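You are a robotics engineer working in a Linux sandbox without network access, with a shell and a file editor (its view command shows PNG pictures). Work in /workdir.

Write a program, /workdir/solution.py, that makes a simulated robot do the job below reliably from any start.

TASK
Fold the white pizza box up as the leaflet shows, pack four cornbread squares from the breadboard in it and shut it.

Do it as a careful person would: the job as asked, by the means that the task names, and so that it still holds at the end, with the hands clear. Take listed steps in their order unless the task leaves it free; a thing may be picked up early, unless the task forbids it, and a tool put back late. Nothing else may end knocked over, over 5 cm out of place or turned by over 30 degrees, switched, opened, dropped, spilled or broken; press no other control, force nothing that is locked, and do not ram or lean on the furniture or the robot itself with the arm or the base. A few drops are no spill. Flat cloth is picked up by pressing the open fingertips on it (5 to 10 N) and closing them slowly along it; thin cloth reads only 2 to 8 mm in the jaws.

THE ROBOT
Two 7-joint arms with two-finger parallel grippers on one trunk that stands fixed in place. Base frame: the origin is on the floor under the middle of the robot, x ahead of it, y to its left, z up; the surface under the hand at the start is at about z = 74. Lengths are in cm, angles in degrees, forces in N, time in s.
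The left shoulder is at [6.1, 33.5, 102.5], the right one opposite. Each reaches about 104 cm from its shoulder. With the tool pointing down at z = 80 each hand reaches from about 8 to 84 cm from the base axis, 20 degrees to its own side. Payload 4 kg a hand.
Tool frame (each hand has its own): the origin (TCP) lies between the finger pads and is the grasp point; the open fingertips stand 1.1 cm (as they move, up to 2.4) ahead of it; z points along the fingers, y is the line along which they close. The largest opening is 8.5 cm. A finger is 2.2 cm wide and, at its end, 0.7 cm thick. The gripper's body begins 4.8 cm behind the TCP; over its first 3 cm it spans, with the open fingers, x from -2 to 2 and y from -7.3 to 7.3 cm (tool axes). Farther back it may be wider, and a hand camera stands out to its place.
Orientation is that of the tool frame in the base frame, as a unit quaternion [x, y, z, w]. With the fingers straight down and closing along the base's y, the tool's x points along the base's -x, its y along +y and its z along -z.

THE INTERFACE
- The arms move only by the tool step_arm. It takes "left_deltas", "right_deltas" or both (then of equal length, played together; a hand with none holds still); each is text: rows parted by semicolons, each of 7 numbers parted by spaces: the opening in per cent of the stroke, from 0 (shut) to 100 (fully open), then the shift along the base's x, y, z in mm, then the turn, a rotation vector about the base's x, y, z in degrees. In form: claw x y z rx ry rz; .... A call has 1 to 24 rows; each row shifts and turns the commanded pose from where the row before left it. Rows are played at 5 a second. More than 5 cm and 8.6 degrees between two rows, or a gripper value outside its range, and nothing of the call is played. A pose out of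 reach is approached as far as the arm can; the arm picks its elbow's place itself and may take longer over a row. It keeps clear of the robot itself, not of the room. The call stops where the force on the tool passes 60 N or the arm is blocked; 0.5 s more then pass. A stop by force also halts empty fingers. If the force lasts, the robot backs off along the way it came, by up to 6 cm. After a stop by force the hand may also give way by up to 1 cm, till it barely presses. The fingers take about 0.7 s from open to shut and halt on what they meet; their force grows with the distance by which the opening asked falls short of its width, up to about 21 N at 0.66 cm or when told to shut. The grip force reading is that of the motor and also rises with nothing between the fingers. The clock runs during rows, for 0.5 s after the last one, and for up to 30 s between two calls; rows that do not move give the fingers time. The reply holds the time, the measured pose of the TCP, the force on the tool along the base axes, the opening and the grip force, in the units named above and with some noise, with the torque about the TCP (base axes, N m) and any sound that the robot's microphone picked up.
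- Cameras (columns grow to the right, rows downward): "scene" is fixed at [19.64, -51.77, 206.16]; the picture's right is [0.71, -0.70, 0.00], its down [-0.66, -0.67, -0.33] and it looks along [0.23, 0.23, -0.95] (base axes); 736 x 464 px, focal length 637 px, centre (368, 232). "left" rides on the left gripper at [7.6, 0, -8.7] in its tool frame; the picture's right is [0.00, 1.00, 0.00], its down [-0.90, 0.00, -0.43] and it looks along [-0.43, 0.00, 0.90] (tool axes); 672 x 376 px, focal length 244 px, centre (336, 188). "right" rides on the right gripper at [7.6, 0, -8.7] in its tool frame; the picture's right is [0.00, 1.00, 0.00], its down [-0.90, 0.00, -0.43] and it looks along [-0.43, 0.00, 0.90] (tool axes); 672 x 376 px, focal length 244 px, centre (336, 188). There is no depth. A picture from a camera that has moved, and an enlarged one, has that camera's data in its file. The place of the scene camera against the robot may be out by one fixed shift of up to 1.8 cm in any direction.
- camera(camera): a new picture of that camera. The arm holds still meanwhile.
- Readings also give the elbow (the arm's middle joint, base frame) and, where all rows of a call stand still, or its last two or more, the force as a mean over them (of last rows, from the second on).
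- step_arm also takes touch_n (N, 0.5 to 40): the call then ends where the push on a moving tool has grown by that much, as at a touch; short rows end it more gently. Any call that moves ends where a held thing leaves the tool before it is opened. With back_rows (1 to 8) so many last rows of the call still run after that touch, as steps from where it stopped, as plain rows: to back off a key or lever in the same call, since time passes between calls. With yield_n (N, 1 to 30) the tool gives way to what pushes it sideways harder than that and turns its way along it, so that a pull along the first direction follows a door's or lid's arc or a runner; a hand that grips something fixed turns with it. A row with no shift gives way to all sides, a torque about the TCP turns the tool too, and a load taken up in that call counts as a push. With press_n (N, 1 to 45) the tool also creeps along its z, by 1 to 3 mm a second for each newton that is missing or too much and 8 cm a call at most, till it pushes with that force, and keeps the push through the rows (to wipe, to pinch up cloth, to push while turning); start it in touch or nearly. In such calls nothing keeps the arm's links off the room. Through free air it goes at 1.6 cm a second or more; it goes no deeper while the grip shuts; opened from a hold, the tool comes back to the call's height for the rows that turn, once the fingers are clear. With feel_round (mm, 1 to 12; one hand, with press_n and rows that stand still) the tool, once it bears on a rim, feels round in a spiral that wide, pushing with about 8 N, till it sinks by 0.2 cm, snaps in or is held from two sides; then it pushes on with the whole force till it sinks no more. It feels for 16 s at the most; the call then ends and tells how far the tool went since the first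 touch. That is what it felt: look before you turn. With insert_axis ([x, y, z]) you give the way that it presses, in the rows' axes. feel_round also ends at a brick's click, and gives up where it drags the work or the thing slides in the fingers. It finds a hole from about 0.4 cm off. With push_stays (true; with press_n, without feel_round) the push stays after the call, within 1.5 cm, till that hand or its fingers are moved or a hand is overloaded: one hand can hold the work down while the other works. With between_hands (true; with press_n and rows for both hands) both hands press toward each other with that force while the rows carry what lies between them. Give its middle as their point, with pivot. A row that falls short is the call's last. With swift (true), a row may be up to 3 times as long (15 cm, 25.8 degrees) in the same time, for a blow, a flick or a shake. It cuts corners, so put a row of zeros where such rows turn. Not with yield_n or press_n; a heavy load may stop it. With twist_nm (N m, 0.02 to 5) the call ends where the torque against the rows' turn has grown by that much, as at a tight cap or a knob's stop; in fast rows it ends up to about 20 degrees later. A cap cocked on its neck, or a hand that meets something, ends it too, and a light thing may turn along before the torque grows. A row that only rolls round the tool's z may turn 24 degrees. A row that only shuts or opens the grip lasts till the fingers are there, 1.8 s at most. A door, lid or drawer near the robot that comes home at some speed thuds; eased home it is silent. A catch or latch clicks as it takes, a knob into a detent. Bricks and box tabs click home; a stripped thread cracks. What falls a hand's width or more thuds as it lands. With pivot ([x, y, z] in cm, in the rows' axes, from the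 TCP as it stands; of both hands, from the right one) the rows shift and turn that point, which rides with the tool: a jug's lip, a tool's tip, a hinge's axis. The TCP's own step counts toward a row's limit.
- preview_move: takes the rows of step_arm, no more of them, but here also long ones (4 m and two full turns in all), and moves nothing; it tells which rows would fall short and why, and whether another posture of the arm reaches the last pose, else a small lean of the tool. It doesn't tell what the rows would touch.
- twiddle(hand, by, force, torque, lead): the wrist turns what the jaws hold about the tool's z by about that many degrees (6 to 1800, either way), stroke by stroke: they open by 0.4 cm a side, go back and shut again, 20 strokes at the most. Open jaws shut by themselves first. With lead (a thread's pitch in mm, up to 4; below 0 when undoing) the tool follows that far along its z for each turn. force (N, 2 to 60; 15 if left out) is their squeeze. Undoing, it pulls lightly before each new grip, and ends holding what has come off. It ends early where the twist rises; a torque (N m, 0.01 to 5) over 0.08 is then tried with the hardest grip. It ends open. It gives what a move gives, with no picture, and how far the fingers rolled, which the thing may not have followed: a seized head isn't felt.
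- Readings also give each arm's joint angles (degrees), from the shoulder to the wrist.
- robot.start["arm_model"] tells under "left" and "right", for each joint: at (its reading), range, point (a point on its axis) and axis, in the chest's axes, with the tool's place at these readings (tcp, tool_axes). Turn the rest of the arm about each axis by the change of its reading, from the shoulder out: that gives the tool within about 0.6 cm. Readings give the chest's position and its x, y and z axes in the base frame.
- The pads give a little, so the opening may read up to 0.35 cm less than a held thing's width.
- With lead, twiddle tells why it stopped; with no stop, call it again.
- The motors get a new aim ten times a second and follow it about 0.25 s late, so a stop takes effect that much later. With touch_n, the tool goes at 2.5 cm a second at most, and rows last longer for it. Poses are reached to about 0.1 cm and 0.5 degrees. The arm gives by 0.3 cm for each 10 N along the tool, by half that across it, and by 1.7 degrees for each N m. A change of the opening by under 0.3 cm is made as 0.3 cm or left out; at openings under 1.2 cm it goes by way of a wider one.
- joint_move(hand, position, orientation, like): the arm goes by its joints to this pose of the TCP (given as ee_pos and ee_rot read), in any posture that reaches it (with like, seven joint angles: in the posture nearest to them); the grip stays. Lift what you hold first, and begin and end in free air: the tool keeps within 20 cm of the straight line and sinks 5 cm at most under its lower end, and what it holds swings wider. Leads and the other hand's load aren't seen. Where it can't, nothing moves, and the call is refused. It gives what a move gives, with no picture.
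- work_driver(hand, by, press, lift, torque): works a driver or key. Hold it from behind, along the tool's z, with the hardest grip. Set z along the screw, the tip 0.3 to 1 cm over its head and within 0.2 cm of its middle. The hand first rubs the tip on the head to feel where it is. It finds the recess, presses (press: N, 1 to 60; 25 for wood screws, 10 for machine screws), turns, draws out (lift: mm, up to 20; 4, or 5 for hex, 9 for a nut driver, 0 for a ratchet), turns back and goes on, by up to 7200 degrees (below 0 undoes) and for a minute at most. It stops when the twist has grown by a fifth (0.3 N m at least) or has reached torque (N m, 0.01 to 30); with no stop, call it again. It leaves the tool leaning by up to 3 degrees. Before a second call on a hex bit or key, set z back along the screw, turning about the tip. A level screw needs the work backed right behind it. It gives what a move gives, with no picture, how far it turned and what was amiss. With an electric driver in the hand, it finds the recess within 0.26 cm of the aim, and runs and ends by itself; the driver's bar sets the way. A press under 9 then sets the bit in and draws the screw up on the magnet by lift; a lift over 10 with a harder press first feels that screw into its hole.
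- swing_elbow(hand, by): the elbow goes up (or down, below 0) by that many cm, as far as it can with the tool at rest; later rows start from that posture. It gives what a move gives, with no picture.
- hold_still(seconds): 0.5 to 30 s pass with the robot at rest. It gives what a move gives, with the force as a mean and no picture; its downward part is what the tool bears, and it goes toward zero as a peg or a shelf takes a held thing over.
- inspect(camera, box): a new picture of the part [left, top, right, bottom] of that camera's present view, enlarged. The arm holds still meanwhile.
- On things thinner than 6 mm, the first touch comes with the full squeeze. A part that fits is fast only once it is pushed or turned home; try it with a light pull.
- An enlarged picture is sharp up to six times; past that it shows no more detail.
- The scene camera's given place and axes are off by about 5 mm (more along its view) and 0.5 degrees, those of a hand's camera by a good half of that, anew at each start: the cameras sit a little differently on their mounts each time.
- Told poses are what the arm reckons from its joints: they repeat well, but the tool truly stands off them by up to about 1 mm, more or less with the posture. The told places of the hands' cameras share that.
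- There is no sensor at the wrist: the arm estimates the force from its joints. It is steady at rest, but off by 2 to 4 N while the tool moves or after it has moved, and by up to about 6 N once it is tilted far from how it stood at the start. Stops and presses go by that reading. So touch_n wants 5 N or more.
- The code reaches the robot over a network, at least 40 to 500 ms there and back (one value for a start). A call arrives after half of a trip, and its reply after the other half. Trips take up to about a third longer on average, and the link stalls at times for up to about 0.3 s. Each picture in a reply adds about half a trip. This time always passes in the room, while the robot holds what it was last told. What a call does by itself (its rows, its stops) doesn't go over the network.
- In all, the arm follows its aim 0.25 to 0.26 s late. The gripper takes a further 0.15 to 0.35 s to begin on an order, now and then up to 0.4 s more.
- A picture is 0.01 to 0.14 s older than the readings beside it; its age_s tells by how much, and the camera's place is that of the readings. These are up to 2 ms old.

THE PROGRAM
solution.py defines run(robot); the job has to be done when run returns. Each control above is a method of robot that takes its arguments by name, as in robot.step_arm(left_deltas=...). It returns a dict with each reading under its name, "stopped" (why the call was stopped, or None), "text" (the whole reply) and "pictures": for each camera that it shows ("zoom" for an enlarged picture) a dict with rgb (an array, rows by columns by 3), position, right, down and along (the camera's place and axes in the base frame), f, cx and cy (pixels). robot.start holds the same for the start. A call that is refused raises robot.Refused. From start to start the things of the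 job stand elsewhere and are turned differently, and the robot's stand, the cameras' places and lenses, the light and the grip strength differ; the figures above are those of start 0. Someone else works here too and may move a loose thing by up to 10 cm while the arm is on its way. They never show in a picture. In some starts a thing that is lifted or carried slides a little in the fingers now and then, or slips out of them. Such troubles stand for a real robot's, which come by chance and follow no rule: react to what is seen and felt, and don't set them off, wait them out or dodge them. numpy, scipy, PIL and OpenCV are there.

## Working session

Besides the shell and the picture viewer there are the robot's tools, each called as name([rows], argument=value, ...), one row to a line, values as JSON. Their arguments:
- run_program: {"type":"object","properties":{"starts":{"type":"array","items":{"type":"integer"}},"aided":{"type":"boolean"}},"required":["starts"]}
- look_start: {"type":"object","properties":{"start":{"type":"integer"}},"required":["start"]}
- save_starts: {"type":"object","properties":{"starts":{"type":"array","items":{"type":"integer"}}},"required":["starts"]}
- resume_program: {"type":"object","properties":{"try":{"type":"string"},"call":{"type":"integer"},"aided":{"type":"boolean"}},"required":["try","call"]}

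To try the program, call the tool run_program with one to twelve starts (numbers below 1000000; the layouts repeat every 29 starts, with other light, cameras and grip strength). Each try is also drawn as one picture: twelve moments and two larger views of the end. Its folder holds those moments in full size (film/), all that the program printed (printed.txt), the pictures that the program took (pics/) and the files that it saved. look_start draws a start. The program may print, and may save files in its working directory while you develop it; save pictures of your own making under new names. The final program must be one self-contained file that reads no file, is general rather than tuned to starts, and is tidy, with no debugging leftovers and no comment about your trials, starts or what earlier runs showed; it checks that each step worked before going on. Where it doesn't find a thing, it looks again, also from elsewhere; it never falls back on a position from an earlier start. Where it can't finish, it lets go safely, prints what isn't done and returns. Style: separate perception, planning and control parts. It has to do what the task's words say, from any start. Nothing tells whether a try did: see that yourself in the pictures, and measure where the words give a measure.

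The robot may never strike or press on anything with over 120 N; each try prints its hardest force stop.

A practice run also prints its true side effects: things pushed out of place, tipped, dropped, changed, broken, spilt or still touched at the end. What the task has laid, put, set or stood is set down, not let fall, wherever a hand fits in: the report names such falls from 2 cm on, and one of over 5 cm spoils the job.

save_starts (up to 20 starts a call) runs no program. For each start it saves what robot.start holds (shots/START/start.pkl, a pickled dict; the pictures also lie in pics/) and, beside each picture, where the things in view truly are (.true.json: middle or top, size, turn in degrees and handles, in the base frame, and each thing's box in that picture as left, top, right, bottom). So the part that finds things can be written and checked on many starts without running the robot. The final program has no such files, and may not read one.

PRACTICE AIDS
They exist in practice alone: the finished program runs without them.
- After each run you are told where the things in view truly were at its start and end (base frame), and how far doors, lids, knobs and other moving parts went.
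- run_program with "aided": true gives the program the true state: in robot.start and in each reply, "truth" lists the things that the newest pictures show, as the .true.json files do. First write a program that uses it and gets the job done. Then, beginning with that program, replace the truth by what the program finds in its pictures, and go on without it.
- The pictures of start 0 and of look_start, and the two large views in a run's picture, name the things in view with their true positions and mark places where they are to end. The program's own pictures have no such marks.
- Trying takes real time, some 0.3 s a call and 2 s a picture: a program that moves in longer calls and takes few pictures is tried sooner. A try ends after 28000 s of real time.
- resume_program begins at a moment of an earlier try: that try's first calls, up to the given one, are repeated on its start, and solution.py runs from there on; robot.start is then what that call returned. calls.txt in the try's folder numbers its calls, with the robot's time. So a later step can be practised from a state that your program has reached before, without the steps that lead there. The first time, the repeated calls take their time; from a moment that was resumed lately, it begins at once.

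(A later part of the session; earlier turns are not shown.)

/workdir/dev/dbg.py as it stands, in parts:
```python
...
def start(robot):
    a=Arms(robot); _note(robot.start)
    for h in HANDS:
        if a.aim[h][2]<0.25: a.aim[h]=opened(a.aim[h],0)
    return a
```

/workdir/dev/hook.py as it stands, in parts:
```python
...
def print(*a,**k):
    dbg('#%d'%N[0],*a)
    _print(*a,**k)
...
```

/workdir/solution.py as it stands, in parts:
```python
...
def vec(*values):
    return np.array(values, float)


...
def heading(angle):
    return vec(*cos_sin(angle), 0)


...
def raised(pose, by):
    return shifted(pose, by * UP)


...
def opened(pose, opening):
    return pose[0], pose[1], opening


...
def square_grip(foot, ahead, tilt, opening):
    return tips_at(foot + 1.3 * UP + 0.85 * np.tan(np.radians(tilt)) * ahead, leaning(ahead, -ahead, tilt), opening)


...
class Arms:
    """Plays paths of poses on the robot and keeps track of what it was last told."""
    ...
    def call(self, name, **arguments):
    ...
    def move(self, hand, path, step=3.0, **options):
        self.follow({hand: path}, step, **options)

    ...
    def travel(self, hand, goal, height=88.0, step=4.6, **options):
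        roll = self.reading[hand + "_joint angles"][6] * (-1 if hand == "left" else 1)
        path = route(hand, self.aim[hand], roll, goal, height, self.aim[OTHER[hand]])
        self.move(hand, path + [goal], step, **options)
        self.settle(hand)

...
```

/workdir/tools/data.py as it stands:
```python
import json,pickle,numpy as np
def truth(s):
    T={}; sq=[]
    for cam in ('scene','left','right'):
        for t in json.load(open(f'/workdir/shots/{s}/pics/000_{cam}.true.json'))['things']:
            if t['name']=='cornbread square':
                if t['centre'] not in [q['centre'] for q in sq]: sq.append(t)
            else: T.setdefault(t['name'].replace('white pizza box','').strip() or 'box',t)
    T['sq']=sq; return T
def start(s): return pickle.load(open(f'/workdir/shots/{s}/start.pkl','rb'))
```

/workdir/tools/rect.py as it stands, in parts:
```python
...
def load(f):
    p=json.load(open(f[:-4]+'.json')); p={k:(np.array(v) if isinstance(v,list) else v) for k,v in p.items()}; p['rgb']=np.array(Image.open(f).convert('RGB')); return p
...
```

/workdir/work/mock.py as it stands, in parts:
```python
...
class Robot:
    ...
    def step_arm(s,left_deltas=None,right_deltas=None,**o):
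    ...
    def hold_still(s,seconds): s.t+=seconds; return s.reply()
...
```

```bash
cd /workdir; grep -n "find_packed" runs/050_start31/log.txt | head -2; tools/lg 050_start31 'transfer|take|carry|set_down|squares|Trying' x | tail -n +6 | cut -c1-260 | head -60
```

```text
452:#368 pic left find_packed/view_from
472:#384 pic left find_packed/view_from
   squares [] true [(53.4, 2.7, 76.5, 119), (49.2, 9.5, 76.5, 124), (57.0, 14.4, 76.5, 121), (61.2, 7.6, 76.5, 125)]
   squares [(49.3, 9.5, 75.0, 124), (53.5, 2.8, 75.0, 120), (56.9, 14.3, 75.0, 122), (61.2, 7.7, 75.0, 126)] true [(53.4, 2.7, 76.5, 119), (49.2, 9.5, 76.5, 124), (57.0, 14.4, 76.5, 121), (61.2, 7.6, 76.5, 125)
#371 t=986 transfer/travel L e(0,0,0) F(-2,0,-1) w6.11 | (43.8 -12.3 205)
#372 pic left pack/transfer
   squares [(53.5, 2.9, 75.0, 120), (56.9, 14.3, 75.0, 122), (61.2, 7.7, 75.0, 126)] true [(53.4, 2.7, 76.5, 119), (49.2, 9.5, 76.5, 124), (57.0, 14.4, 76.5, 121), (61.2, 7.6, 76.5, 125)]
#373 t=989 take/travel L e(0,0,0) F(-2,2,-1) w6.11 | (43.8 -12.3 205)
#374 t=990 transfer/take L e(0,0,0) F(0,0,-1) w6.11 | (43.8 -12.3 205)
#375 t=993 transfer/take L e(0,0,0) F(-1,1,0) w4.93 | (43.8 -12.3 205)
#376 t=995 transfer/take L e(0,0,0.1) F(-1,1,0) w4.50 | (43.8 -12.3 205)
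#377 t=996 transfer/carry L e(0,0,0) F(-1,2,-2) w4.50 | (43.8 -12.3 205)
#378 t=1001 carry/travel L e(0,0,0) F(-1,0,-1) w4.50 | (43.8 -12.3 205)
#379 pic scene transfer/confirm
#380 t=1004 transfer/set_down L e(0,0,0) F(-2,0,-2) w4.50 | (43.8 -12.3 205)
#381 t=1006 transfer/set_down L e(0,0,0) F(-1,0,-1) w5.24 | (43.8 -12.3 205)
#382 t=1008 transfer/set_down L e(0.1,0,0) F(0,0,-1) w5.24 | (43.8 -12.3 205)
   squares [(48.1, -13.4, 74.3, 24)] true [(48.2, -13.5, 75.8, 25), (49.2, 9.5, 76.5, 124), (57.0, 14.4, 76.5, 121), (53.4, 2.7, 76.5, 119)]
   squares [(49.4, 9.5, 75.0, 124), (53.5, 2.8, 75.0, 120), (56.9, 14.3, 75.0, 122)] true [(48.2, -13.5, 75.8, 25), (49.2, 9.5, 76.5, 124), (57.0, 14.4, 76.5, 121), (53.4, 2.7, 76.5, 119)]
#387 t=1019 transfer/travel L e(0,0,0) F(-1,0,0) w6.17 | (43.8 -12.3 205)
#388 pic left pack/transfer
   squares [(49.1, 9.4, 75.0, 127), (53.4, 2.8, 75.0, 120), (56.8, 14.3, 75.0, 121)] true [(48.2, -13.5, 75.8, 25), (49.2, 9.5, 76.5, 124), (57.0, 14.4, 76.5, 121), (53.4, 2.7, 76.5, 119)]
#389 t=1022 take/travel L e(0,0,0) F(0,0,-1) w6.17 | (43.8 -12.3 205)
#390 t=1024 transfer/take L e(0.2,-0.3,0.6) F(-2,0,7) w6.48 | (43.8 -12.3 205)
#391 t=1026 transfer/take L e(0.1,-0.3,0.9) F(-4,1,14) w5.83 | (43.8 -12.3 205)
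#392 t=1027 transfer/carry L e(0,0,0) F(-2,1,0) w3.97 | (43.8 -12.3 205) stopped in row 4 (left hand): the held thing left the tool
#392 Trying again, because a move was cut short (stopped in row 4 (left hand): the held thing left the tool
   squares [(48.2, -13.4, 74.3, 31)] true [(48.2, -13.5, 75.8, 25), (52.3, 8.6, 76.5, 127), (57.0, 14.4, 76.5, 121), (53.4, 2.6, 76.5, 119)]
   squares [(52.3, 8.6, 75.0, 128), (53.4, 2.7, 75.0, 120), (56.9, 14.3, 75.0, 122)] true [(48.2, -13.5, 75.8, 25), (52.3, 8.6, 76.5, 127), (57.0, 14.4, 76.5, 121), (53.4, 2.6, 76.5, 119)]
#406 t=1059 transfer/travel L e(0,0,0) F(-2,0,-1) w6.17 | (43.8 -12.3 205)
#407 pic left pack/transfer
   squares [(52.2, 8.6, 75.0, 128), (53.4, 2.7, 75.0, 119), (56.8, 14.3, 75.0, 122)] true [(48.2, -13.5, 75.8, 25), (52.3, 8.6, 76.5, 127), (57.0, 14.4, 76.5, 121), (53.4, 2.6, 76.5, 119)]
#408 t=1062 take/travel L e(0,0,0) F(-2,1,0) w6.17 | (43.8 -12.3 205)
#409 t=1064 transfer/take L e(0.1,0,1.1) F(-5,2,17) w6.48 | (43.8 -12.3 205)
#410 t=1066 transfer/take L e(0.2,-0.4,1) F(-2,-2,14) w5.49 | (43.8 -12.3 205)
#411 t=1068 transfer/carry L e(0,0,0) F(-2,1,-1) w4.84 | (43.8 -12.3 205) stopped in row 4 (left hand): the held thing left the tool
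#411 Trying again, because a move was cut short (stopped in row 4 (left hand): the held thing left the tool
   squares [(48.0, -13.4, 74.3, 25)] true [(48.2, -13.5, 75.8, 25), (52.3, 8.5, 76.5, 128), (57.0, 14.4, 76.5, 121), (53.3, 2.7, 76.5, 119)]
   squares [(52.4, 8.5, 75.0, 129), (53.4, 2.8, 75.0, 119), (57.0, 14.3, 75.0, 122)] true [(48.2, -13.5, 75.8, 25), (52.3, 8.5, 76.5, 128), (57.0, 14.4, 76.5, 121), (53.3, 2.7, 76.5, 119)]
#425 t=1100 transfer/travel L e(0,0,0) F(-1,1,-1) w6.08 | (43.8 -12.3 205)
#426 pic left pack/transfer
   squares [(52.3, 8.5, 75.0, 129), (53.3, 2.8, 75.0, 118), (56.8, 14.3, 75.0, 121)] true [(48.2, -13.5, 75.8, 25), (52.3, 8.5, 76.5, 128), (57.0, 14.4, 76.5, 121), (53.3, 2.7, 76.5, 119)]
#427 t=1102 take/travel L e(0,0,0) F(-2,0,0) w6.08 | (43.8 -12.3 205)
#428 t=1104 transfer/take L e(0,0,1.1) F(-5,4,18) w6.39 | (43.8 -12.3 205)
#429 t=1106 transfer/take L e(0.2,-0.5,1) F(-2,-1,14) w5.42 | (43.8 -12.3 205)
#430 t=1108 transfer/carry L e(0,0,0) F(-1,1,-1) w4.80 | (43.8 -12.3 205) stopped in row 4 (left hand): the held thing left the tool
#430 Trying again, because a move was cut short (stopped in row 4 (left hand): the held thing left the tool
   squares [(48.1, -13.4, 74.3, 25)] true [(48.2, -13.5, 75.8, 25), (52.5, 8.4, 76.4, 128), (57.0, 14.4, 76.5, 121), (53.3, 2.7, 76.5, 117)]
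   squares [(52.5, 8.4, 75.0, 127), (53.4, 2.8, 75.0, 118), (56.9, 14.3, 75.0, 122)] true [(48.2, -13.5, 75.8, 25), (52.5, 8.4, 76.4, 128), (57.0, 14.4, 76.5, 121), (53.3, 2.7, 76.5, 117)]
#445 t=1142 transfer/travel L e(0,0,0) F(-2,1,-1) w6.17 | (43.8 -12.3 205)
#446 pic left pack/transfer
   squares [(52.5, 8.3, 75.0, 129), (53.3, 2.8, 75.0, 118), (56.8, 14.3, 75.0, 121)] true [(48.2, -13.5, 75.8, 25), (52.5, 8.4, 76.4, 128), (57.0, 14.4, 76.5, 121), (53.3, 2.7, 76.5, 117)]
#447 t=1145 take/travel L e(0,0,0) F(0,2,-2) w6.17 | (43.8 -12.3 205)
#448 t=1146 transfer/take L e(0.1,0,1.1) F(-3,5,17) w6.45 | (43.8 -12.3 205)
#449 t=1148 transfer/take L e(0.3,-0.3,1) F(-2,0,14) w5.52 | (43.8 -12.3 205)
#450 t=1150 transfer/carry L e(0,0,0) F(-2,1,-1) w4.87 | (43.8 -12.3 205) stopped in row 4 (left hand): the held thing left the tool
#450 Trying again, because a move was cut short (stopped in row 4 (left hand): the held thing left the tool
   squares [(48.2, -13.5, 74.3, 30)] true [(48.2, -13.5, 75.8, 25), (52.4, 8.3, 76.4, 128), (57.0, 14.4, 76.5, 121), (53.1, 2.7, 76.5, 118)]
   squares [(52.5, 8.2, 75.0, 128), (53.1, 2.7, 75.0, 119), (57.0, 14.3, 75.0, 122)] true [(48.2, -13.5, 75.8, 25), (52.4, 8.3, 76.4, 128), (57.0, 14.4, 76.5, 121), (53.1, 2.7, 76.5, 118)]
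#464 t=1182 transfer/travel L e(0,0,0) F(-2,0,-1) w6.11 | (43.8 -12.3 205)
#465 pic left pack/transfer
   squares [(52.4, 8.2, 75.0, 130), (53.1, 2.8, 75.0, 118), (57.0, 14.4, 75.0, 121)] true [(48.2, -13.5, 75.8, 25), (52.4, 8.3, 76.4, 128), (57.0, 14.4, 76.5, 121), (53.1, 2.7, 76.5, 118)]
```

```bash
cd /workdir; tools/lg 050_start46 'transfer|take|carry|set_down|squares|Trying' x | tail -n +6 | cut -c1-260 | head -70
```

```text
   squares [] true [(65.0, -3.8, 76.5, 85), (56.9, 5.3, 76.5, 86), (66.0, 4.1, 76.5, 80), (55.9, -2.6, 76.5, 82)]
   squares [(56.1, -2.7, 75.0, 83), (57.1, 5.0, 75.0, 85), (65.0, -3.9, 75.0, 85), (66.1, 3.9, 75.0, 80)] true [(65.0, -3.8, 76.5, 85), (56.9, 5.3, 76.5, 86), (66.0, 4.1, 76.5, 80), (55.9, -2.6, 76.5, 82)]
#367 t=861 transfer/travel L e(0,0,0) F(0,-3,-1) w6.07 | (48.4 -20.8 180)
#368 pic left pack/transfer
   squares [(56.2, -2.8, 75.0, 82), (65.3, -4.0, 75.0, 84), (66.3, 3.8, 75.0, 80)] true [(65.0, -3.8, 76.5, 85), (56.9, 5.3, 76.5, 86), (66.0, 4.1, 76.5, 80), (55.9, -2.6, 76.5, 82)]
#369 t=864 take/travel L e(0,0,0) F(0,-2,-2) w6.07 | (48.4 -20.8 180)
#370 t=865 transfer/take L e(0,0,0) F(2,-2,-2) w6.07 | (48.4 -20.8 180)
#371 t=867 transfer/take L e(0,0,0) F(1,-3,-2) w4.87 | (48.4 -20.8 180)
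#372 t=870 transfer/take L e(0,0,0) F(0,-3,-2) w4.27 | (48.4 -20.8 180) stopped in row 4 (left hand): the held thing left the tool
#373 t=870 transfer/take L e(0,0,0) F(0,-3,-1) w4.37 | (48.4 -20.8 180)
#374 t=871 transfer/take L e(0,0,0) F(-1,-2,-2) w4.37 | (48.4 -20.8 180)
#374 Trying again, because the fingers missed the square.
   squares [] true [(42.6, -16.8, 96.2, 68), (56.9, 5.3, 76.5, 86), (66.0, 4.1, 76.5, 80), (55.9, -2.6, 76.5, 82)]
   squares [(56.1, -2.8, 75.0, 84), (57.2, 4.9, 75.0, 86), (66.1, 3.8, 75.0, 79)] true [(55.7, 3.7, 93.3, 59), (56.9, 5.3, 76.5, 86), (66.0, 4.1, 76.5, 80), (55.9, -2.6, 76.5, 82)]
#389 t=901 transfer/travel L e(0,0,0) F(0,-2,-3) w6.07 | (48.4 -20.8 180)
#390 pic left pack/transfer
   squares [(57.3, 5.1, 75.0, 85), (66.3, 3.9, 75.0, 78)] true [(57.6, 3.8, 79.5, 63), (57.0, 5.3, 76.5, 85), (66.0, 4.1, 76.5, 80), (55.9, -2.6, 76.5, 82)]
#391 t=903 take/travel L e(0,0,0) F(0,-2,-2) w6.07 | (48.4 -20.8 180)
#392 t=904 transfer/take L e(0,0,0) F(0,-2,-2) w6.07 | (48.4 -20.8 180)
#393 t=906 transfer/take L e(0,0,0) F(1,-2,-2) w4.87 | (48.4 -20.8 180)
#394 t=909 transfer/take L e(0,0,0.1) F(0,-1,-2) w4.15 | (48.4 -20.8 180)
#394 Trying again, because the fingers missed the square.
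   squares [] true [(57.6, 3.8, 79.5, 63), (42.6, -16.8, 96.0, 68), (55.9, -2.6, 76.5, 82), (57.0, 5.3, 76.5, 85)]
   squares [(56.2, -2.8, 75.0, 82)] true [(57.6, 3.8, 79.5, 63), (54.4, 5.3, 93.3, 59), (55.9, -2.6, 76.5, 82), (57.0, 5.3, 76.5, 85)]
#411 t=939 transfer/travel L e(0,0,0) F(0,-3,-2) w6.17 | (48.4 -20.8 180) heard: thud
#412 pic left pack/transfer
   squares [(56.2, -2.9, 75.0, 82)] true [(57.6, 3.7, 79.5, 61), (44.7, 3.6, 75.5, 105), (55.9, -2.6, 76.5, 82), (57.0, 5.2, 76.5, 84)]
#413 t=941 take/travel L e(0,0,0) F(1,-1,-1) w6.17 | (48.4 -20.8 180)
#414 t=942 transfer/take L e(0.1,-0.2,0.3) F(0,-1,1) w6.17 | (48.4 -20.8 180)
#415 t=944 transfer/take L e(0.1,-0.1,0.3) F(-1,-2,1) w4.87 | (48.4 -20.8 180)
#416 t=946 transfer/take L e(0.1,-0.2,0.3) F(-1,-2,2) w4.44 | (48.4 -20.8 180)
#417 t=947 transfer/carry L e(0,0,0.1) F(-1,-2,-3) w4.44 | (48.4 -20.8 180)
#418 t=951 carry/travel L e(0,0,0) F(0,-2,-2) w4.44 | (48.4 -20.8 180)
#419 pic scene transfer/confirm
#420 t=953 transfer/set_down L e(0,-0.1,0.4) F(-2,-2,4) w4.49 | (48.4 -20.8 180)
#421 t=955 transfer/set_down L e(0,-0.1,0.4) F(-1,-3,-1) w5.23 | (48.4 -20.8 180)
#422 t=957 transfer/set_down L e(0,0,0) F(0,-2,-2) w5.23 | (48.4 -20.8 180)
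   squares [(51.9, -23.6, 74.3, 179)] true [(57.7, 3.8, 79.5, 60), (44.7, 3.6, 75.5, 105), (51.7, -23.6, 75.8, 0), (57.1, 5.4, 76.5, 83)]
   squares [] true [(57.7, 3.8, 79.5, 60), (44.7, 3.6, 75.5, 105), (51.7, -23.6, 75.8, 0), (57.1, 5.4, 76.5, 83)]
   squares [(45.4, 4.4, 75.0, 106)] true [(57.7, 3.8, 79.5, 60), (44.7, 3.6, 75.5, 105), (51.7, -23.6, 75.8, 0), (57.1, 5.4, 76.5, 83)]
#429 t=968 transfer/travel L e(0,0,0) F(-2,-2,-2) w6.12 | (48.4 -20.8 180)
#430 pic left pack/transfer
   squares [] true [(57.7, 3.8, 79.5, 60), (44.7, 3.6, 75.5, 105), (51.7, -23.6, 75.8, 0), (57.1, 5.4, 76.5, 83)]
#430 Trying again, because the square is no longer where it was.
   squares [(51.8, -23.6, 74.3, 177)] true [(57.7, 3.8, 79.5, 60), (44.7, 3.6, 75.5, 105), (51.7, -23.6, 75.8, 0), (57.1, 5.4, 76.5, 83)]
   squares [(57.1, 5.2, 75.0, 82)] true [(57.7, 3.8, 79.5, 60), (44.7, 3.6, 75.5, 105), (51.7, -23.6, 75.8, 0), (57.1, 5.4, 76.5, 83)]
#445 t=998 transfer/travel L e(0,0,0) F(-1,-1,-2) w6.07 | (48.4 -20.8 180)
#446 pic left pack/transfer
   squares [(46.1, 2.9, 75.0, 107), (56.3, 3.7, 75.0, 60)] true [(57.7, 3.8, 79.5, 60), (44.7, 3.6, 75.5, 105), (51.7, -23.6, 75.8, 0), (57.1, 5.4, 76.5, 83)]
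#447 t=1000 take/travel L e(0,0,0) F(0,-2,-3) w6.07 | (48.4 -20.8 180)
#448 t=1002 transfer/take L e(0.4,0,0.9) F(0,-1,9) w6.31 | (48.4 -20.8 180)
#449 t=1005 transfer/take L e(0.1,-0.2,1.2) F(-6,0,15) w5.33 | (48.4 -20.8 180)
#450 t=1006 transfer/carry L e(0,0,0) F(0,-2,-3) w4.63 | (48.4 -20.8 180) stopped in row 4 (left hand): the held thing left the tool
#450 Trying again, because a move was cut short (stopped in row 4 (left hand): the held thing left the tool
   squares [(51.8, -23.6, 74.3, 176)] true [(56.8, 3.2, 79.5, 60), (44.7, 3.6, 75.5, 105), (51.7, -23.6, 75.8, 0), (56.2, 4.3, 76.5, 78)]
   squares [(45.3, 4.2, 75.0, 106)] true [(56.8, 3.2, 79.5, 60), (44.7, 3.6, 75.5, 105), (51.7, -23.6, 75.8, 0), (56.2, 4.3, 76.5, 78)]
#465 t=1035 transfer/travel L e(0,0,0) F(-1,-2,-2) w6.17 | (48.4 -20.8 180)
#466 pic left pack/transfer
   squares [] true [(56.8, 3.2, 79.5, 60), (44.7, 3.6, 75.5, 105), (51.7, -23.6, 75.8, 0), (56.2, 4.3, 76.5, 78)]
#466 Trying again, because the square is no longer where it was.
   squares [(51.8, -23.6, 74.3, 177)] true [(56.8, 3.2, 79.5, 60), (44.7, 3.6, 75.5, 105), (51.7, -23.6, 75.8, 0), (56.2, 4.3, 76.5, 78)]
   squares [(56.1, 4.1, 75.0, 76)] true [(56.8, 3.2, 79.5, 60), (44.7, 3.6, 75.5, 105), (51.7, -23.6, 75.8, 0), (56.2, 4.3, 76.5, 78)]
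#481 t=1064 transfer/travel L e(0,0,0) F(-1,-1,-2) w6.12 | (48.4 -20.8 180)
#482 pic left pack/transfer
   squares [(45.6, 2.9, 74.0, 14)] true [(56.8, 3.2, 79.5, 60), (44.7, 3.6, 75.5, 105), (51.7, -23.6, 75.8, 0), (56.2, 4.3, 76.5, 78)]
#482 Trying again, because the square is no longer where it was.
#492 Stopped because the tries ran out. Not done: four squares are packed; the lid is shut.
```

```bash
cd /workdir; ls runs/050_start46 | grep -v state | head; sed -n '371,376p;393,395p' runs/050_start46/calls.txt | cut -c1-330; tools/lg 050_start46 '369-376' x; tools/lg 050_start46 '392-396' x; grep -h "transfer/take" runs/050_start*/log.txt | awk '{print $1,$5,$6,$7}' | sed 's/J.*//' | awk '{print $NF}' | tr '\n' ' '
```

```text
calls.txt
film
film.png
log.txt
pics
printed.txt
solution.py
371 867.0 s step_arm
372 869.7 s step_arm
373 870.5 s step_arm
374 871.4 s step_arm
375 872.2 s step_arm
376 873.1 s step_arm
393 906.2 s step_arm
394 908.6 s step_arm
395 909.2 s step_arm
#369 t=864 take/travel L e(0,0,0) F(0,-2,-2) w6.07 | (48.4 -20.8 180)
#370 t=865 transfer/take L e(0,0,0) F(2,-2,-2) w6.07 | (48.4 -20.8 180)
#371 t=867 transfer/take L e(0,0,0) F(1,-3,-2) w4.87 | (48.4 -20.8 180)
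#372 t=870 transfer/take L e(0,0,0) F(0,-3,-2) w4.27 | (48.4 -20.8 180) stopped in row 4 (left hand): the held thing left the tool
#373 t=870 transfer/take L e(0,0,0) F(0,-3,-1) w4.37 | (48.4 -20.8 180)
#374 t=871 transfer/take L e(0,0,0) F(-1,-2,-2) w4.37 | (48.4 -20.8 180)
#374 Trying again, because the fingers missed the square.
#375 t=872 let_go/unload L e(0,0,0) F(0,-3,-2) w4.37 | (48.4 -20.8 180)
#376 t=873 let_go/unload L e(0,0,0) F(0,-3,-2) w4.37 | (48.4 -20.8 180)
#392 t=904 transfer/take L e(0,0,0) F(0,-2,-2) w6.07 | (48.4 -20.8 180)
#393 t=906 transfer/take L e(0,0,0) F(1,-2,-2) w4.87 | (48.4 -20.8 180)
#394 t=909 transfer/take L e(0,0,0.1) F(0,-1,-2) w4.15 | (48.4 -20.8 180)
#394 Trying again, because the fingers missed the square.
#395 t=909 let_go/unload L e(0,0,0) F(0,-2,-2) w4.37 | (48.4 -20.8 180) stopped in row 1 (left hand): the held thing left the tool
#396 t=910 let_go/unload L e(0,0,0) F(0,-2,-2) w4.37 | (48.4 -20.8 180)
w6.08 w4.87 w4.50 w6.08 w4.87 w4.50 w6.11 w4.93 w4.50 w6.11 w4.93 w4.50 w6.11 w4.93 w4.50 w6.48 w5.83 w6.48 w5.49 w6.39 w5.42 w6.45 w5.52 w6.39 w5.15 w6.35 w5.08 w6.16 w4.85 w4.45 w6.16 w4.88 w4.45 w6.12 w4.92 w4.45 w6.16 w4.85 w4.48 w6.16 w4.83 w4.48 w6.16 w4.83 w4.48 w6.11 w4.93 w4.51 w6.11 w4.93 w4.48 w6.11 w4.92 w4.49 w6.07 w4.88 w4.49 w6.11 w4.92 w4.49 w6.11 w4.92 w4.49 w6.12 w4.92 w4.48 w6.08 w4.88 w4.48 w6.16 w4.96 w4.48 w6.16 w4.88 w4.52 w6.07 w4.87 w4.27 w4.37 w4.37 w6.07 w4.87 w4.15 w6.17 w4.87 w4.44 w6.31 w5.33 w6.09 w4.88 w4.44 w6.15 w4.88 w4.44 w6.12 w4.91 w4.44 w6.09 w4.88 w4.44 
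```

```bash
cd /workdir; tools/lg 050_start45 'transfer/t|take|carry|set_down|squares|Trying' x | tail -n +6 | cut -c1-250 | grep -B8 -A6 Trying; tools/lg 050_start37 'Trying|reach' J | cut -c1-260 | head -8;  tools/lg 050_start44 'Trying|wood [1-9]' J | cut -c1-260 | head -8
```

```text
#392 t=972 carry/travel L e(0,0,0) F(-1,1,-2) w4.48 | (45.4 -14.4 195)
#394 t=975 transfer/set_down L e(0,0,0) F(-1,0,-2) w4.48 | (45.4 -14.4 195)
#395 t=977 transfer/set_down L e(0,0,0) F(0,1,-1) w5.24 | (45.4 -14.4 195)
#396 t=978 transfer/set_down L e(0,0,0.1) F(0,0,-1) w5.24 | (45.4 -14.4 195)
   squares [(42.8, -18.4, 74.3, 15), (49.4, -16.9, 74.3, 13)] true [(49.5, -16.7, 75.8, 14), (42.8, -18.4, 75.8, 14), (54.2, 14.8, 76.5, 143), (49.0, 7.2, 76.5, 149)]
   squares [(49.0, 7.1, 75.0, 148), (54.2, 14.6, 75.0, 142)] true [(49.5, -16.7, 75.8, 14), (42.8, -18.4, 75.8, 14), (54.2, 14.8, 76.5, 143), (49.0, 7.2, 76.5, 149)]
#401 t=990 transfer/travel L e(0,0,0) F(0,0,0) w6.12 | (45.4 -14.4 195)
   squares [(49.2, 7.0, 75.0, 148)] true [(42.8, -18.4, 75.8, 14), (56.4, 9.4, 76.5, 141), (49.0, 7.2, 76.5, 149)]
#402 Trying again, because the square is no longer where it was.
   squares [(42.8, -18.4, 74.3, 16), (49.4, -16.9, 74.3, 13)] true [(49.5, -16.7, 75.8, 14), (42.8, -18.4, 75.8, 14), (56.4, 9.4, 76.5, 141), (49.0, 7.2, 76.5, 149)]
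   squares [(48.9, 7.1, 75.0, 149), (56.2, 9.3, 75.0, 141)] true [(49.5, -16.7, 75.8, 14), (42.8, -18.4, 75.8, 14), (56.4, 9.4, 76.5, 141), (49.0, 7.2, 76.5, 149)]
#416 t=1021 transfer/travel L e(0,0,0) F(1,0,-1) w6.16 | (45.4 -14.4 195)
   squares [(49.2, 7.0, 75.0, 148), (56.5, 9.2, 75.0, 144)] true [(49.5, -16.7, 75.8, 14), (42.8, -18.4, 75.8, 14), (56.4, 9.4, 76.5, 141), (49.0, 7.2, 76.5, 149)]
#418 t=1023 take/travel L e(0,0,0) F(1,-1,-2) w6.16 | (45.4 -14.4 195)
#419 t=1025 transfer/take L e(0.1,0,-0.1) F(0,0,0) w6.16 | (45.4 -14.4 195)
#431 t=942 shut/travel  J[(24,6,6,105,-1,69,-18) (-34,66,-44,32,-4,117,22)] | (47.4 -6.5 205) right hand out of reach, approached as far as the arm can: row 11 (row 11: joint 6 at its end (1 is at the shoulder)
#431 Trying again, because a move was cut short (out of reach).
#442 t=966 shut/travel  J[(24,6,6,105,-1,69,-18) (-34,66,-43,32,-4,117,23)] | (47.4 -6.5 205) right hand out of reach, approached as far as the arm can: row 11 (row 11: joint 6 at its end (1 is at the shoulder)
#442 Trying again, because a move was cut short (out of reach).
#453 t=990 shut/travel  J[(24,6,6,105,-1,69,-18) (-35,68,-51,32,2,117,20)] | (47.4 -6.5 205) right hand out of reach, approached as far as the arm can: row 11 (row 11: joint 6 at its end (1 is at the shoulder);
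#453 Trying again, because a move was cut short (out of reach).
#464 t=1014 shut/travel  J[(23,6,6,105,-1,69,-18) (-35,67,-49,32,0,117,20)] | (47.4 -6.5 205) right hand out of reach, approached as far as the arm can: row 11 (row 11: joint 6 at its end (1 is at the shoulder)
#464 Trying again, because a move was cut short (out of reach).
   wood 70.2
#20 Trying again, because the box seems to have been moved.
   wood 81.2
```

```bash
cd /workdir; python3 - <<'E'
import sys; sys.path.insert(0,'tools')
from data import *
print({tuple(q['size']) for s in range(29) for q in truth(s)['sq']})
print(truth(17)['sq'][0])
E
ls runs/050_start46/pics | tail -30 | tr '\n' ' '; grep -h "gripper_force" runs/04[0-3]*/printed.txt | head -3; ls dev; grep -n "N *$\|grip" runs/041*/printed.txt | head -20
```

```text
{(4.6, 5.2, 3.0)}
{'name': 'cornbread square', 'centre': [65.0, -3.8, 76.5], 'size': [4.6, 5.2, 3.0], 'yaw': 85.0, 'tilt': 0, 'foot_top_z': [75.0, 78.0], 'box': [261, 198, 286, 225]}
487_left.json 487_left.png 489_left.json 489_left.png 491_left.json 491_left.png 502_right.json 502_right.png 504_right.json 504_right.png 508_left.json 508_left.png 510_left.json 510_left.png 512_left.json 512_left.png 518_right.json 518_right.png 520_right.json 520_right.png 525_left.json 525_left.png 527_left.json 527_left.png 529_left.json 529_left.png 535_right.json 535_right.png 537_right.json 537_right.png     a.move(h,[raised(a.aim[h],5.8)],step=1.5); a.move(h,a.route(h,raised(Q,5.8),80),step=2.5); a.move(h,[Q],step=1); log(a,'down g=%.1f/%.1f'%(g,a.reading[h+'_gripper_force']),h)
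dbg.py
e1.py
e10.py
e11.py
e12.py
e13.py
e14.py
e15.py
e16.py
e17.py
e18.py
e19.py
e2.py
e20.py
e21.py
e22.py
e23.py
e24.py
e3.py
e4.py
e5.py
e6.py
e7.py
e8.py
e9.py
hook.py
j1.py
j2.py
j3.py
lib0.py
m1.py
old_c_plan.py
old_d_ctrl.py
probe.py
s1.py
t_plan.py
13:    a.move(h,[raised(a.aim[h],5.8)],step=1.5); a.move(h,a.route(h,raised(Q,5.8),80),step=2.5); a.move(h,[Q],step=1); log(a,'down g=%.1f/%.1f'%(g,a.reading[h+'_gripper_force']),h)
```

```bash
cd /workdir; cat > dev/g1.py <<'E'
def run(robot):
    def show(tag,r):
        sq=[(t['size'],t['centre']) for t in r.get('truth',[]) if t['name'].startswith('cornbread')][:1]
        print(tag,'t=%.1f w=%.2f f=%.1f'%(r['time_s'],r['left_grip_width'],r['left_gripper_force']),r['stopped'] or '',file=F,flush=True)
    F=open('log.txt','w')
    def cmd(ws):
        r=robot.step_arm(left_deltas='; '.join('%.4f 0 0 0 0 0 0'%(100*w/8.5) for w in ws)); show(str(ws),r)
    def wait(n=1):
        for _ in range(n): show('   wait',robot.hold_still(seconds=0.5))
    for end in (4.6,4.5,4.4,4.35,4.28):
        cmd([end+0.7]); cmd([end+0.35]); cmd([end]); wait(2); cmd([end]); cmd([end]*4); wait(); cmd([6.1])
    cmd([4.88]*4); cmd([4.28]*4); wait(4); cmd([4.28]); cmd([4.28]*4); cmd([6.1])
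    cmd([4.88]*4); cmd([4.28]); wait(3); cmd([6.1])
E
cp dev/g1.py solution.py
```

```text
(no output)
```

resume_program(try="050_start46", call=370, aided=true)

```text
start 46: the program ran to its end; ended at 940 s after 60 calls; force stops 0; side effects: none; picture: runs/051_start46/film.png
truly, at the start (base frame, cm): white pizza box middle [60.9, -28.3, 74.2], turned 164.0 degrees; cornbread square middle [65.0, -3.8, 76.5], turned 85.0 degrees; white pizza box inside top [60.9, -28.5, 74.3], turned 164.0 degrees; cornbread square middle [56.9, 5.3, 76.5], turned 86.0 degrees; cornbread square middle [66.0, 4.1, 76.5], turned 80.0 degrees; cornbread square middle [55.9, -2.6, 76.5], turned 82.0 degrees; napkin middle [60.7, 22.2, 75.8], its own corners [[64.8, 24.4, 74.1], [70.3, 18.4, 74.1], [62.2, 13.4, 74.1], [49.6, 31.0, 74.1]], 29% lying open; white pizza box right side middle [50.2, -25.2, 74.2], turned to -0.0 degrees (shut 90.0, open 0.0); breadboard middle [61.0, 0.7, 74.5], turned 83.0 degrees; white pizza box right back ear middle [47.0, -36.3, 74.2], turned to -0.0 degrees (shut 90.0, open 0.0); white pizza box right front ear middle [53.5, -13.9, 74.2], turned to -0.0 degrees (shut 90.0, open 0.0); white pizza box back wall middle [57.7, -39.5, 74.2], turned to -0.1 degrees (shut 90.0, open 0.0); white pizza box front wall middle [64.2, -17.2, 74.2], turned to -0.0 degrees (shut 90.0, open 0.0); white pizza box right lid wing middle [44.8, -47.6, 74.1], turned to 0.0 degrees (shut 90.0, open 0.0); white pizza box wall top middle [64.9, -14.5, 74.2], turned to -0.0 degrees (shut 90.0, open 0.0); white pizza box inner wall middle [65.7, -11.8, 74.2], turned to 0.0 degrees (shut 90.0, open 0.0)
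truly, at the end (base frame, cm): white pizza box middle [48.4, -20.8, 74.1], turned -180.0 degrees; cornbread square middle [65.0, -4.0, 76.5], turned 84.0 degrees; white pizza box inside top [48.4, -20.9, 74.3], turned -180.0 degrees; cornbread square middle [56.9, 5.3, 76.5], turned 86.0 degrees; cornbread square middle [66.0, 4.1, 76.5], turned 80.0 degrees; cornbread square middle [55.9, -2.6, 76.5], turned 82.0 degrees; breadboard middle [61.0, 0.7, 74.5], turned 83.0 degrees; white pizza box left front ear middle [54.1, -11.9, 76.7], turned to 89.6 degrees (shut 90.0, open 0.0); white pizza box lid flap middle [48.4, -47.4, 90.2], turned to 42.2 degrees (shut 90.0, open 0.0); white pizza box front wall middle [48.4, -11.6, 76.6], turned to 89.4 degrees (shut 90.0, open 0.0); white pizza box wall top middle [48.4, -11.9, 79.1], turned to 84.0 degrees (shut 90.0, open 0.0); white pizza box left side middle [57.1, -20.7, 76.6], turned to 88.9 degrees (shut 90.0, open 0.0); white pizza box inner wall middle [48.4, -12.3, 76.7], turned to 95.2 degrees (shut 90.0, open 0.0); white pizza box right lid wing middle [40.3, -39.5, 84.4], turned to 93.5 degrees (shut 90.0, open 0.0); white pizza box right front ear middle [42.6, -11.9, 76.6], turned to 89.6 degrees (shut 90.0, open 0.0); white pizza box lid middle [48.4, -40.4, 82.7], turned to -0.1 degrees (shut 90.0, open 0.0)
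truly, parts that move: white pizza box right side turns from 90 (shut) to 0 (open) degrees: -0 at the start, -0 to 143.1 on the way, 89.3 at the end; white pizza box right back ear turns from 90 (shut) to 0 (open) degrees: -0 at the start, -19.4 to 141.8 on the way, 85.2 at the end; white pizza box right front ear turns from 90 (shut) to 0 (open) degrees: -0 at the start, -19.4 to 142 on the way, 89.6 at the end; white pizza box back wall turns from 90 (shut) to 0 (open) degrees: -0.1 at the start, -0.3 to 90.5 on the way, 39.4 at the end; white pizza box front wall turns from 90 (shut) to 0 (open) degrees: -0 at the start, -0.1 to 90.6 on the way, 89.4 at the end; white pizza box right lid wing turns from 90 (shut) to 0 (open) degrees: 0 at the start, 0 to 158.2 on the way, 93.5 at the end; white pizza box wall top turns from 90 (shut) to 0 (open) degrees: -0 at the start, -0 to 85.7 on the way, 84 at the end; white pizza box inner wall turns from 90 (shut) to 0 (open) degrees: 0 at the start, 0 to 123.2 on the way, 95.2 at the end
```

```bash
cd /workdir; sed 's/stopped in row/STOP/; s/ (left hand).*//' runs/051_start46/log.txt | tr '\n' '|' | sed 's/|   wait/ ~/g; s/ t=[0-9.]*//g' | tr '|' '\n'
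```

```text
[5.3] w=5.28 f=0.1 
[4.949999999999999] w=4.99 f=0.0 
[4.6] w=4.61 f=0.5  ~ w=4.61 f=0.3  ~ w=4.61 f=0.2 
[4.6] w=4.61 f=0.3 
[4.6, 4.6, 4.6, 4.6] w=4.61 f=0.2  ~ w=4.61 f=0.2 
[6.1] w=6.07 f=0.0 
[5.2] w=5.21 f=0.0 
[4.85] w=4.87 f=0.0 
[4.5] w=4.56 f=1.7  ~ w=4.56 f=1.5  ~ w=4.56 f=1.5 
[4.5] w=4.56 f=1.3 
[4.5, 4.5, 4.5, 4.5] w=4.56 f=1.6  ~ w=4.56 f=1.1 
[6.1] w=6.12 f=0.1 
[5.1000000000000005] w=5.11 f=0.0 
[4.75] w=4.73 f=0.0 
[4.4] w=4.44 f=5.5  ~ w=4.44 f=5.7  ~ w=4.44 f=5.9 
[4.4] w=4.44 f=5.5 
[4.4, 4.4, 4.4, 4.4] w=4.44 f=5.7  ~ w=4.44 f=5.8 
[6.1] w=6.12 f=0.1 
[5.05] w=5.11 f=0.0 
[4.699999999999999] w=4.73 f=0.0 
[4.35] w=4.15 f=27.3  ~ w=4.39 f=1.2  ~ w=4.39 f=0.9 
[4.35] w=4.39 f=1.0 STOP 1
[4.35, 4.35, 4.35, 4.35] w=4.39 f=0.8  ~ w=4.39 f=0.5 
[6.1] w=6.07 f=0.1 
[4.98] w=4.99 f=0.0 
[4.63] w=4.61 f=0.1 
[4.28] w=4.08 f=26.5  ~ w=4.32 f=1.0  ~ w=4.32 f=0.8 
[4.28] w=4.32 f=1.3 STOP 1
[4.28, 4.28, 4.28, 4.28] w=4.32 f=1.4  ~ w=4.32 f=1.4 
[6.1] w=6.12 f=0.0 
[4.88, 4.88, 4.88, 4.88] w=4.92 f=0.0 
[4.28, 4.28, 4.28, 4.28] w=4.37 f=1.0  ~ w=4.37 f=1.2  ~ w=4.37 f=1.1  ~ w=4.37 f=1.0  ~ w=4.37 f=1.2 
[4.28] w=4.37 f=0.9 
[4.28, 4.28, 4.28, 4.28] w=4.37 f=1.4 
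[6.1] w=6.17 f=0.0 
[4.88, 4.88, 4.88, 4.88] w=4.97 f=0.1 
[4.28] w=4.37 f=0.7  ~ w=4.37 f=0.5  ~ w=4.37 f=0.7  ~ w=4.37 f=0.8 
[6.1] w=6.17 f=0.1 
```

```bash
cd /workdir; cat > dev/g1.py <<'E'
def run(robot):
    F=open('log.txt','w')
    def show(r): return '%.2f/%.1f%s'%(r['left_grip_width'],r['left_gripper_force'],'!'*bool(r['stopped']))
    def cmd(ws,dz=0): return show(robot.step_arm(left_deltas='; '.join('%.4f 0 0 %.3f 0 0 0'%(100*w/8.5,dz*(-1)**i) for i,w in enumerate(ws))))
    def wait(): return show(robot.hold_still(seconds=0.5))
    for end in (4.53,4.50,4.47,4.44,4.42,4.40,4.38,4.36,4.33,4.30):
        out=[]
        for pre in (0.4,0.6,1.0):
            cmd([end+pre]); out.append(cmd([end])+'>'+wait())
        cmd([end+0.5]); out.append('mv '+cmd([end]*4,0.3)+'>'+wait())
        print(end,*out,file=F,flush=True)
    cmd([6.1])
E
cp dev/g1.py solution.py; python3 - <<'E'
import pickle
m=pickle.load(open('/workdir/shots/0/start.pkl','rb'))['arm_model']['right']
print([j['range'] for j in m['joints']] if 'joints' in m else m)
E
```

```text
{'at': [-27.34, 31.26, -65.76, 82.71, 28.46, 84.04, 141.89], 'range': [[-175.0, 175.0], [-126.0, 126.0], [-175.0, 175.0], [2.0, 145.0], [-175.0, 175.0], [-117.0, 117.0], [-175.0, 175.0]], 'point': [[6.0, -33.0, -12.84], [5.75, -33.48, 0.0], [15.16, -39.06, 17.98], [24.53, -43.61, 36.27], [40.53, -30.37, 34.43], [48.82, -23.85, 33.34], [48.83, -23.84, 16.6]], 'axis': [[0.0, 0.0, 1.0], [0.4593, 0.8883, 0.0], [-0.4609, 0.2383, -0.8548], [-0.5039, 0.7226, 0.4731], [-0.7831, -0.6134, 0.1028], [-0.6167, 0.7872, -0.0011], [-0.0014, 0.0002, 1.0]], 'slides': [False, False, False, False, False, False, False], 'tcp': [48.85, -23.85, 2.39], 'tool_axes': [[-1.0, 0.0006, -0.0014], [0.0006, 1.0, -0.0002], [0.0014, -0.0002, -1.0]]}
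```

resume_program(try="050_start46", call=370)

```text
start 46: the program ran to its end; ended at 1019 s after 121 calls; force stops 0; side effects: none; picture: runs/052_start46/film.png
truly, at the start (base frame, cm): white pizza box middle [60.9, -28.3, 74.2], turned 164.0 degrees; cornbread square middle [65.0, -3.8, 76.5], turned 85.0 degrees; white pizza box inside top [60.9, -28.5, 74.3], turned 164.0 degrees; cornbread square middle [56.9, 5.3, 76.5], turned 86.0 degrees; cornbread square middle [66.0, 4.1, 76.5], turned 80.0 degrees; cornbread square middle [55.9, -2.6, 76.5], turned 82.0 degrees; napkin middle [60.7, 22.2, 75.8], its own corners [[64.8, 24.4, 74.1], [70.3, 18.4, 74.1], [62.2, 13.4, 74.1], [49.6, 31.0, 74.1]], 29% lying open; white pizza box right side middle [50.2, -25.2, 74.2], turned to -0.0 degrees (shut 90.0, open 0.0); breadboard middle [61.0, 0.7, 74.5], turned 83.0 degrees; white pizza box right back ear middle [47.0, -36.3, 74.2], turned to -0.0 degrees (shut 90.0, open 0.0); white pizza box right front ear middle [53.5, -13.9, 74.2], turned to -0.0 degrees (shut 90.0, open 0.0); white pizza box back wall middle [57.7, -39.5, 74.2], turned to -0.1 degrees (shut 90.0, open 0.0); white pizza box front wall middle [64.2, -17.2, 74.2], turned to -0.0 degrees (shut 90.0, open 0.0); white pizza box right lid wing middle [44.8, -47.6, 74.1], turned to 0.0 degrees (shut 90.0, open 0.0); white pizza box wall top middle [64.9, -14.5, 74.2], turned to -0.0 degrees (shut 90.0, open 0.0); white pizza box inner wall middle [65.7, -11.8, 74.2], turned to 0.0 degrees (shut 90.0, open 0.0)
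truly, at the end (base frame, cm): white pizza box middle [48.4, -20.8, 74.1], turned -180.0 degrees; cornbread square middle [65.1, -4.0, 76.5], turned 84.0 degrees; white pizza box inside top [48.4, -20.9, 74.3], turned -180.0 degrees; cornbread square middle [56.9, 5.3, 76.5], turned 86.0 degrees; cornbread square middle [66.0, 4.1, 76.5], turned 80.0 degrees; cornbread square middle [55.9, -2.6, 76.5], turned 82.0 degrees; breadboard middle [61.0, 0.7, 74.5], turned 83.0 degrees; white pizza box lid flap middle [48.4, -47.4, 90.2], turned to 42.2 degrees (shut 90.0, open 0.0); white pizza box front wall middle [48.4, -11.6, 76.6], turned to 89.4 degrees (shut 90.0, open 0.0); white pizza box wall top middle [48.4, -11.9, 79.1], turned to 84.0 degrees (shut 90.0, open 0.0); white pizza box left side middle [57.1, -20.7, 76.6], turned to 88.9 degrees (shut 90.0, open 0.0); white pizza box inner wall middle [48.4, -12.3, 76.7], turned to 95.2 degrees (shut 90.0, open 0.0); white pizza box right lid wing middle [40.3, -39.5, 84.4], turned to 93.5 degrees (shut 90.0, open 0.0); white pizza box right front ear middle [42.6, -11.9, 76.6], turned to 89.6 degrees (shut 90.0, open 0.0); white pizza box lid middle [48.4, -40.4, 82.7], turned to -0.1 degrees (shut 90.0, open 0.0); napkin middle [60.7, 22.2, 75.8], its own corners [[64.8, 24.4, 74.1], [70.3, 18.4, 74.1], [62.2, 13.4, 74.1], [49.6, 31.0, 74.1]], 29% lying open
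truly, parts that move: white pizza box right side turns from 90 (shut) to 0 (open) degrees: -0 at the start, -0 to -0 on the way, -0 at the end; white pizza box right back ear turns from 90 (shut) to 0 (open) degrees: -0 at the start, -0 to -0 on the way, -0 at the end; white pizza box right front ear turns from 90 (shut) to 0 (open) degrees: -0 at the start, -0 to 89.6 on the way, 89.6 at the end; white pizza box back wall turns from 90 (shut) to 0 (open) degrees: -0.1 at the start, -0.1 to -0.1 on the way, -0.1 at the end; white pizza box front wall turns from 90 (shut) to 0 (open) degrees: -0 at the start, -0 to 89.4 on the way, 89.4 at the end; white pizza box right lid wing turns from 90 (shut) to 0 (open) degrees: 0 at the start, 0 to 93.5 on the way, 93.5 at the end; white pizza box wall top turns from 90 (shut) to 0 (open) degrees: -0 at the start, -0 to 84 on the way, 84 at the end; white pizza box inner wall turns from 90 (shut) to 0 (open) degrees: 0 at the start, 0 to 95.2 on the way, 95.2 at the end
```

```bash
cd /workdir; cat runs/052*/log.txt
```

```text
4.53 4.61/0.2>4.61/0.4 4.56/1.5>4.56/1.7 4.56/1.0>4.56/1.8 mv 4.61/0.6>4.61/0.7
4.5 4.56/1.8>4.56/1.0 4.56/0.7>4.56/1.4 4.51/2.4>4.51/1.8 mv 4.56/1.5>4.56/1.0
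4.47 4.51/2.5>4.51/2.8 4.56/1.2>4.56/1.2 4.51/1.7>4.51/2.2 mv 4.56/1.1>4.56/1.1
4.44 4.51/2.2>4.51/2.3 4.51/2.9>4.51/3.5 4.32/24.9>4.44/0.1 mv 4.49/0.1>4.49/0.2
4.42 4.49/0.2>4.49/0.0 4.49/0.1>4.49/0.1 4.49/0.0>4.49/0.1 mv 4.49/0.2>4.49/0.0
4.4 4.44/1.7>4.44/1.0 4.44/1.1>4.44/1.2 4.49/1.0>4.49/0.8 mv 4.49/0.4>4.49/0.1
4.38 4.44/1.6>4.44/1.5 4.44/1.1>4.44/0.6 4.49/0.7>4.49/0.6 mv 4.39/1.5>4.39/1.6
4.36 4.44/0.9>4.44/1.3 4.39/1.9>4.39/2.5 4.44/1.1>4.44/0.8 mv 4.39/2.5>4.39/2.0
4.33 4.32/6.3>4.32/6.2 4.63/0.1!>4.37/0.8 4.39/0.2>4.39/0.8 mv 4.39/0.6>4.39/0.9
4.3 4.37/1.1>4.37/1.9 4.37/1.3>4.37/0.8 4.32/1.9>4.37/2.3 mv 4.37/0.8>4.37/1.2
```

```bash
cd /workdir; cat > dev/g2.py <<'E'
def run(robot):
    F=open('log.txt','w'); a=Arms(robot); h='left'
    def show(): r=a.reading; return '%.2f/%.1f%s'%(r['left_grip_width'],r['left_gripper_force'],'!'*bool(r['stopped']))
    def cmd(ws,dz=0):
        a.call('step_arm',left_deltas='; '.join('%.4f 0 0 %.3f 0 0 0'%(100*w/8.5,dz*(-1)**i) for i,w in enumerate(ws))); a.aim[h]=opened(a.aim[h],ws[-1]); return show()
    def wait(): a.wait(0.5); return show()
    S={'mv4.28':lambda:(cmd([4.88]),cmd([4.28]*4,0.5))[1],
       'still4.2':lambda:(cmd([4.88]),cmd([4.2]))[1],
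       'ramp4.28':lambda:(cmd([5.5]),cmd(list(np.linspace(5.4,4.28,12))+[4.28]*2,0.5))[1],
       'near4.28':lambda:(cmd([5.0]),cmd([4.62]),cmd([4.28]))[2]}
    for (x,y,yaw),(name,act) in zip(((65.1,-4.0,84),(56.9,5.3,86),(66.0,4.1,80),(55.9,-2.6,82)),S.items()):
        g=square_grip(vec(x,y,75),heading(yaw-90),10,4.6)
        a.aim[h]=opened(a.aim[h],6.1); a.move(h,[raised(a.aim[h],6)]); a.travel(h,raised(opened(g,6.1),6),80); a.move(h,[opened(g,6.1)],1.0)
        print(name,*[act()+'>'+wait() for _ in range(10)],file=F,flush=True); cmd([6.1])
E
cat src/[a-d]_*.py dev/g2.py > solution.py
```

```text
(no output)
```

resume_program(try="050_start46", call=370)

```text
start 46: the program ran to its end; ended at 1087 s after 146 calls; force stops 0; side effects: none; picture: runs/053_start46/film.png
truly, at the start (base frame, cm): white pizza box middle [60.9, -28.3, 74.2], turned 164.0 degrees; cornbread square middle [65.0, -3.8, 76.5], turned 85.0 degrees; white pizza box inside top [60.9, -28.5, 74.3], turned 164.0 degrees; cornbread square middle [56.9, 5.3, 76.5], turned 86.0 degrees; cornbread square middle [66.0, 4.1, 76.5], turned 80.0 degrees; cornbread square middle [55.9, -2.6, 76.5], turned 82.0 degrees; napkin middle [60.7, 22.2, 75.8], its own corners [[64.8, 24.4, 74.1], [70.3, 18.4, 74.1], [62.2, 13.4, 74.1], [49.6, 31.0, 74.1]], 29% lying open; white pizza box right side middle [50.2, -25.2, 74.2], turned to -0.0 degrees (shut 90.0, open 0.0); breadboard middle [61.0, 0.7, 74.5], turned 83.0 degrees; white pizza box right back ear middle [47.0, -36.3, 74.2], turned to -0.0 degrees (shut 90.0, open 0.0); white pizza box right front ear middle [53.5, -13.9, 74.2], turned to -0.0 degrees (shut 90.0, open 0.0); white pizza box back wall middle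 [57.7, -39.5, 74.2], turned to -0.1 degrees (shut 90.0, open 0.0); white pizza box front wall middle [64.2, -17.2, 74.2], turned to -0.0 degrees (shut 90.0, open 0.0); white pizza box right lid wing middle [44.8, -47.6, 74.1], turned to 0.0 degrees (shut 90.0, open 0.0); white pizza box wall top middle [64.9, -14.5, 74.2], turned to -0.0 degrees (shut 90.0, open 0.0); white pizza box inner wall middle [65.7, -11.8, 74.2], turned to 0.0 degrees (shut 90.0, open 0.0)
truly, at the end (base frame, cm): white pizza box middle [48.4, -20.8, 74.1], turned -180.0 degrees; cornbread square middle [65.0, -4.0, 76.5], turned 84.0 degrees; white pizza box inside top [48.4, -20.9, 74.3], turned -180.0 degrees; cornbread square middle [57.0, 5.3, 76.5], turned 86.0 degrees; cornbread square middle [66.1, 4.1, 76.5], turned 80.0 degrees; cornbread square middle [55.9, -2.6, 76.5], turned 82.0 degrees; breadboard middle [61.0, 0.7, 74.5], turned 83.0 degrees; white pizza box front wall middle [48.4, -11.6, 76.6], turned to 89.4 degrees (shut 90.0, open 0.0); white pizza box wall top middle [48.4, -11.9, 79.1], turned to 84.0 degrees (shut 90.0, open 0.0); white pizza box inner wall middle [48.4, -12.3, 76.7], turned to 95.2 degrees (shut 90.0, open 0.0); white pizza box lid flap middle [48.4, -47.4, 90.2], turned to 42.2 degrees (shut 90.0, open 0.0); white pizza box right front ear middle [42.6, -11.9, 76.6], turned to 89.6 degrees (shut 90.0, open 0.0); white pizza box left side middle [57.1, -20.7, 76.6], turned to 88.9 degrees (shut 90.0, open 0.0); white pizza box right lid wing middle [40.3, -39.5, 84.4], turned to 93.5 degrees (shut 90.0, open 0.0); white pizza box lid middle [48.4, -40.4, 82.7], turned to -0.1 degrees (shut 90.0, open 0.0); white pizza box right side middle [39.7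, -20.8, 76.6], turned to 89.3 degrees (shut 90.0, open 0.0)
truly, parts that move: white pizza box right side turns from 90 (shut) to 0 (open) degrees: -0 at the start, -0 to 89.3 on the way, 89.3 at the end; white pizza box right back ear turns from 90 (shut) to 0 (open) degrees: -0 at the start, -0 to -0 on the way, -0 at the end; white pizza box right front ear turns from 90 (shut) to 0 (open) degrees: -0 at the start, -0 to 89.6 on the way, 89.6 at the end; white pizza box back wall turns from 90 (shut) to 0 (open) degrees: -0.1 at the start, -0.1 to -0.1 on the way, -0.1 at the end; white pizza box front wall turns from 90 (shut) to 0 (open) degrees: -0 at the start, -0 to 89.4 on the way, 89.4 at the end; white pizza box right lid wing turns from 90 (shut) to 0 (open) degrees: 0 at the start, 0 to 93.5 on the way, 93.5 at the end; white pizza box wall top turns from 90 (shut) to 0 (open) degrees: -0 at the start, -0 to 84 on the way, 84 at the end; white pizza box inner wall turns from 90 (shut) to 0 (open) degrees: 0 at the start, 0 to 95.2 on the way, 95.2 at the end
```

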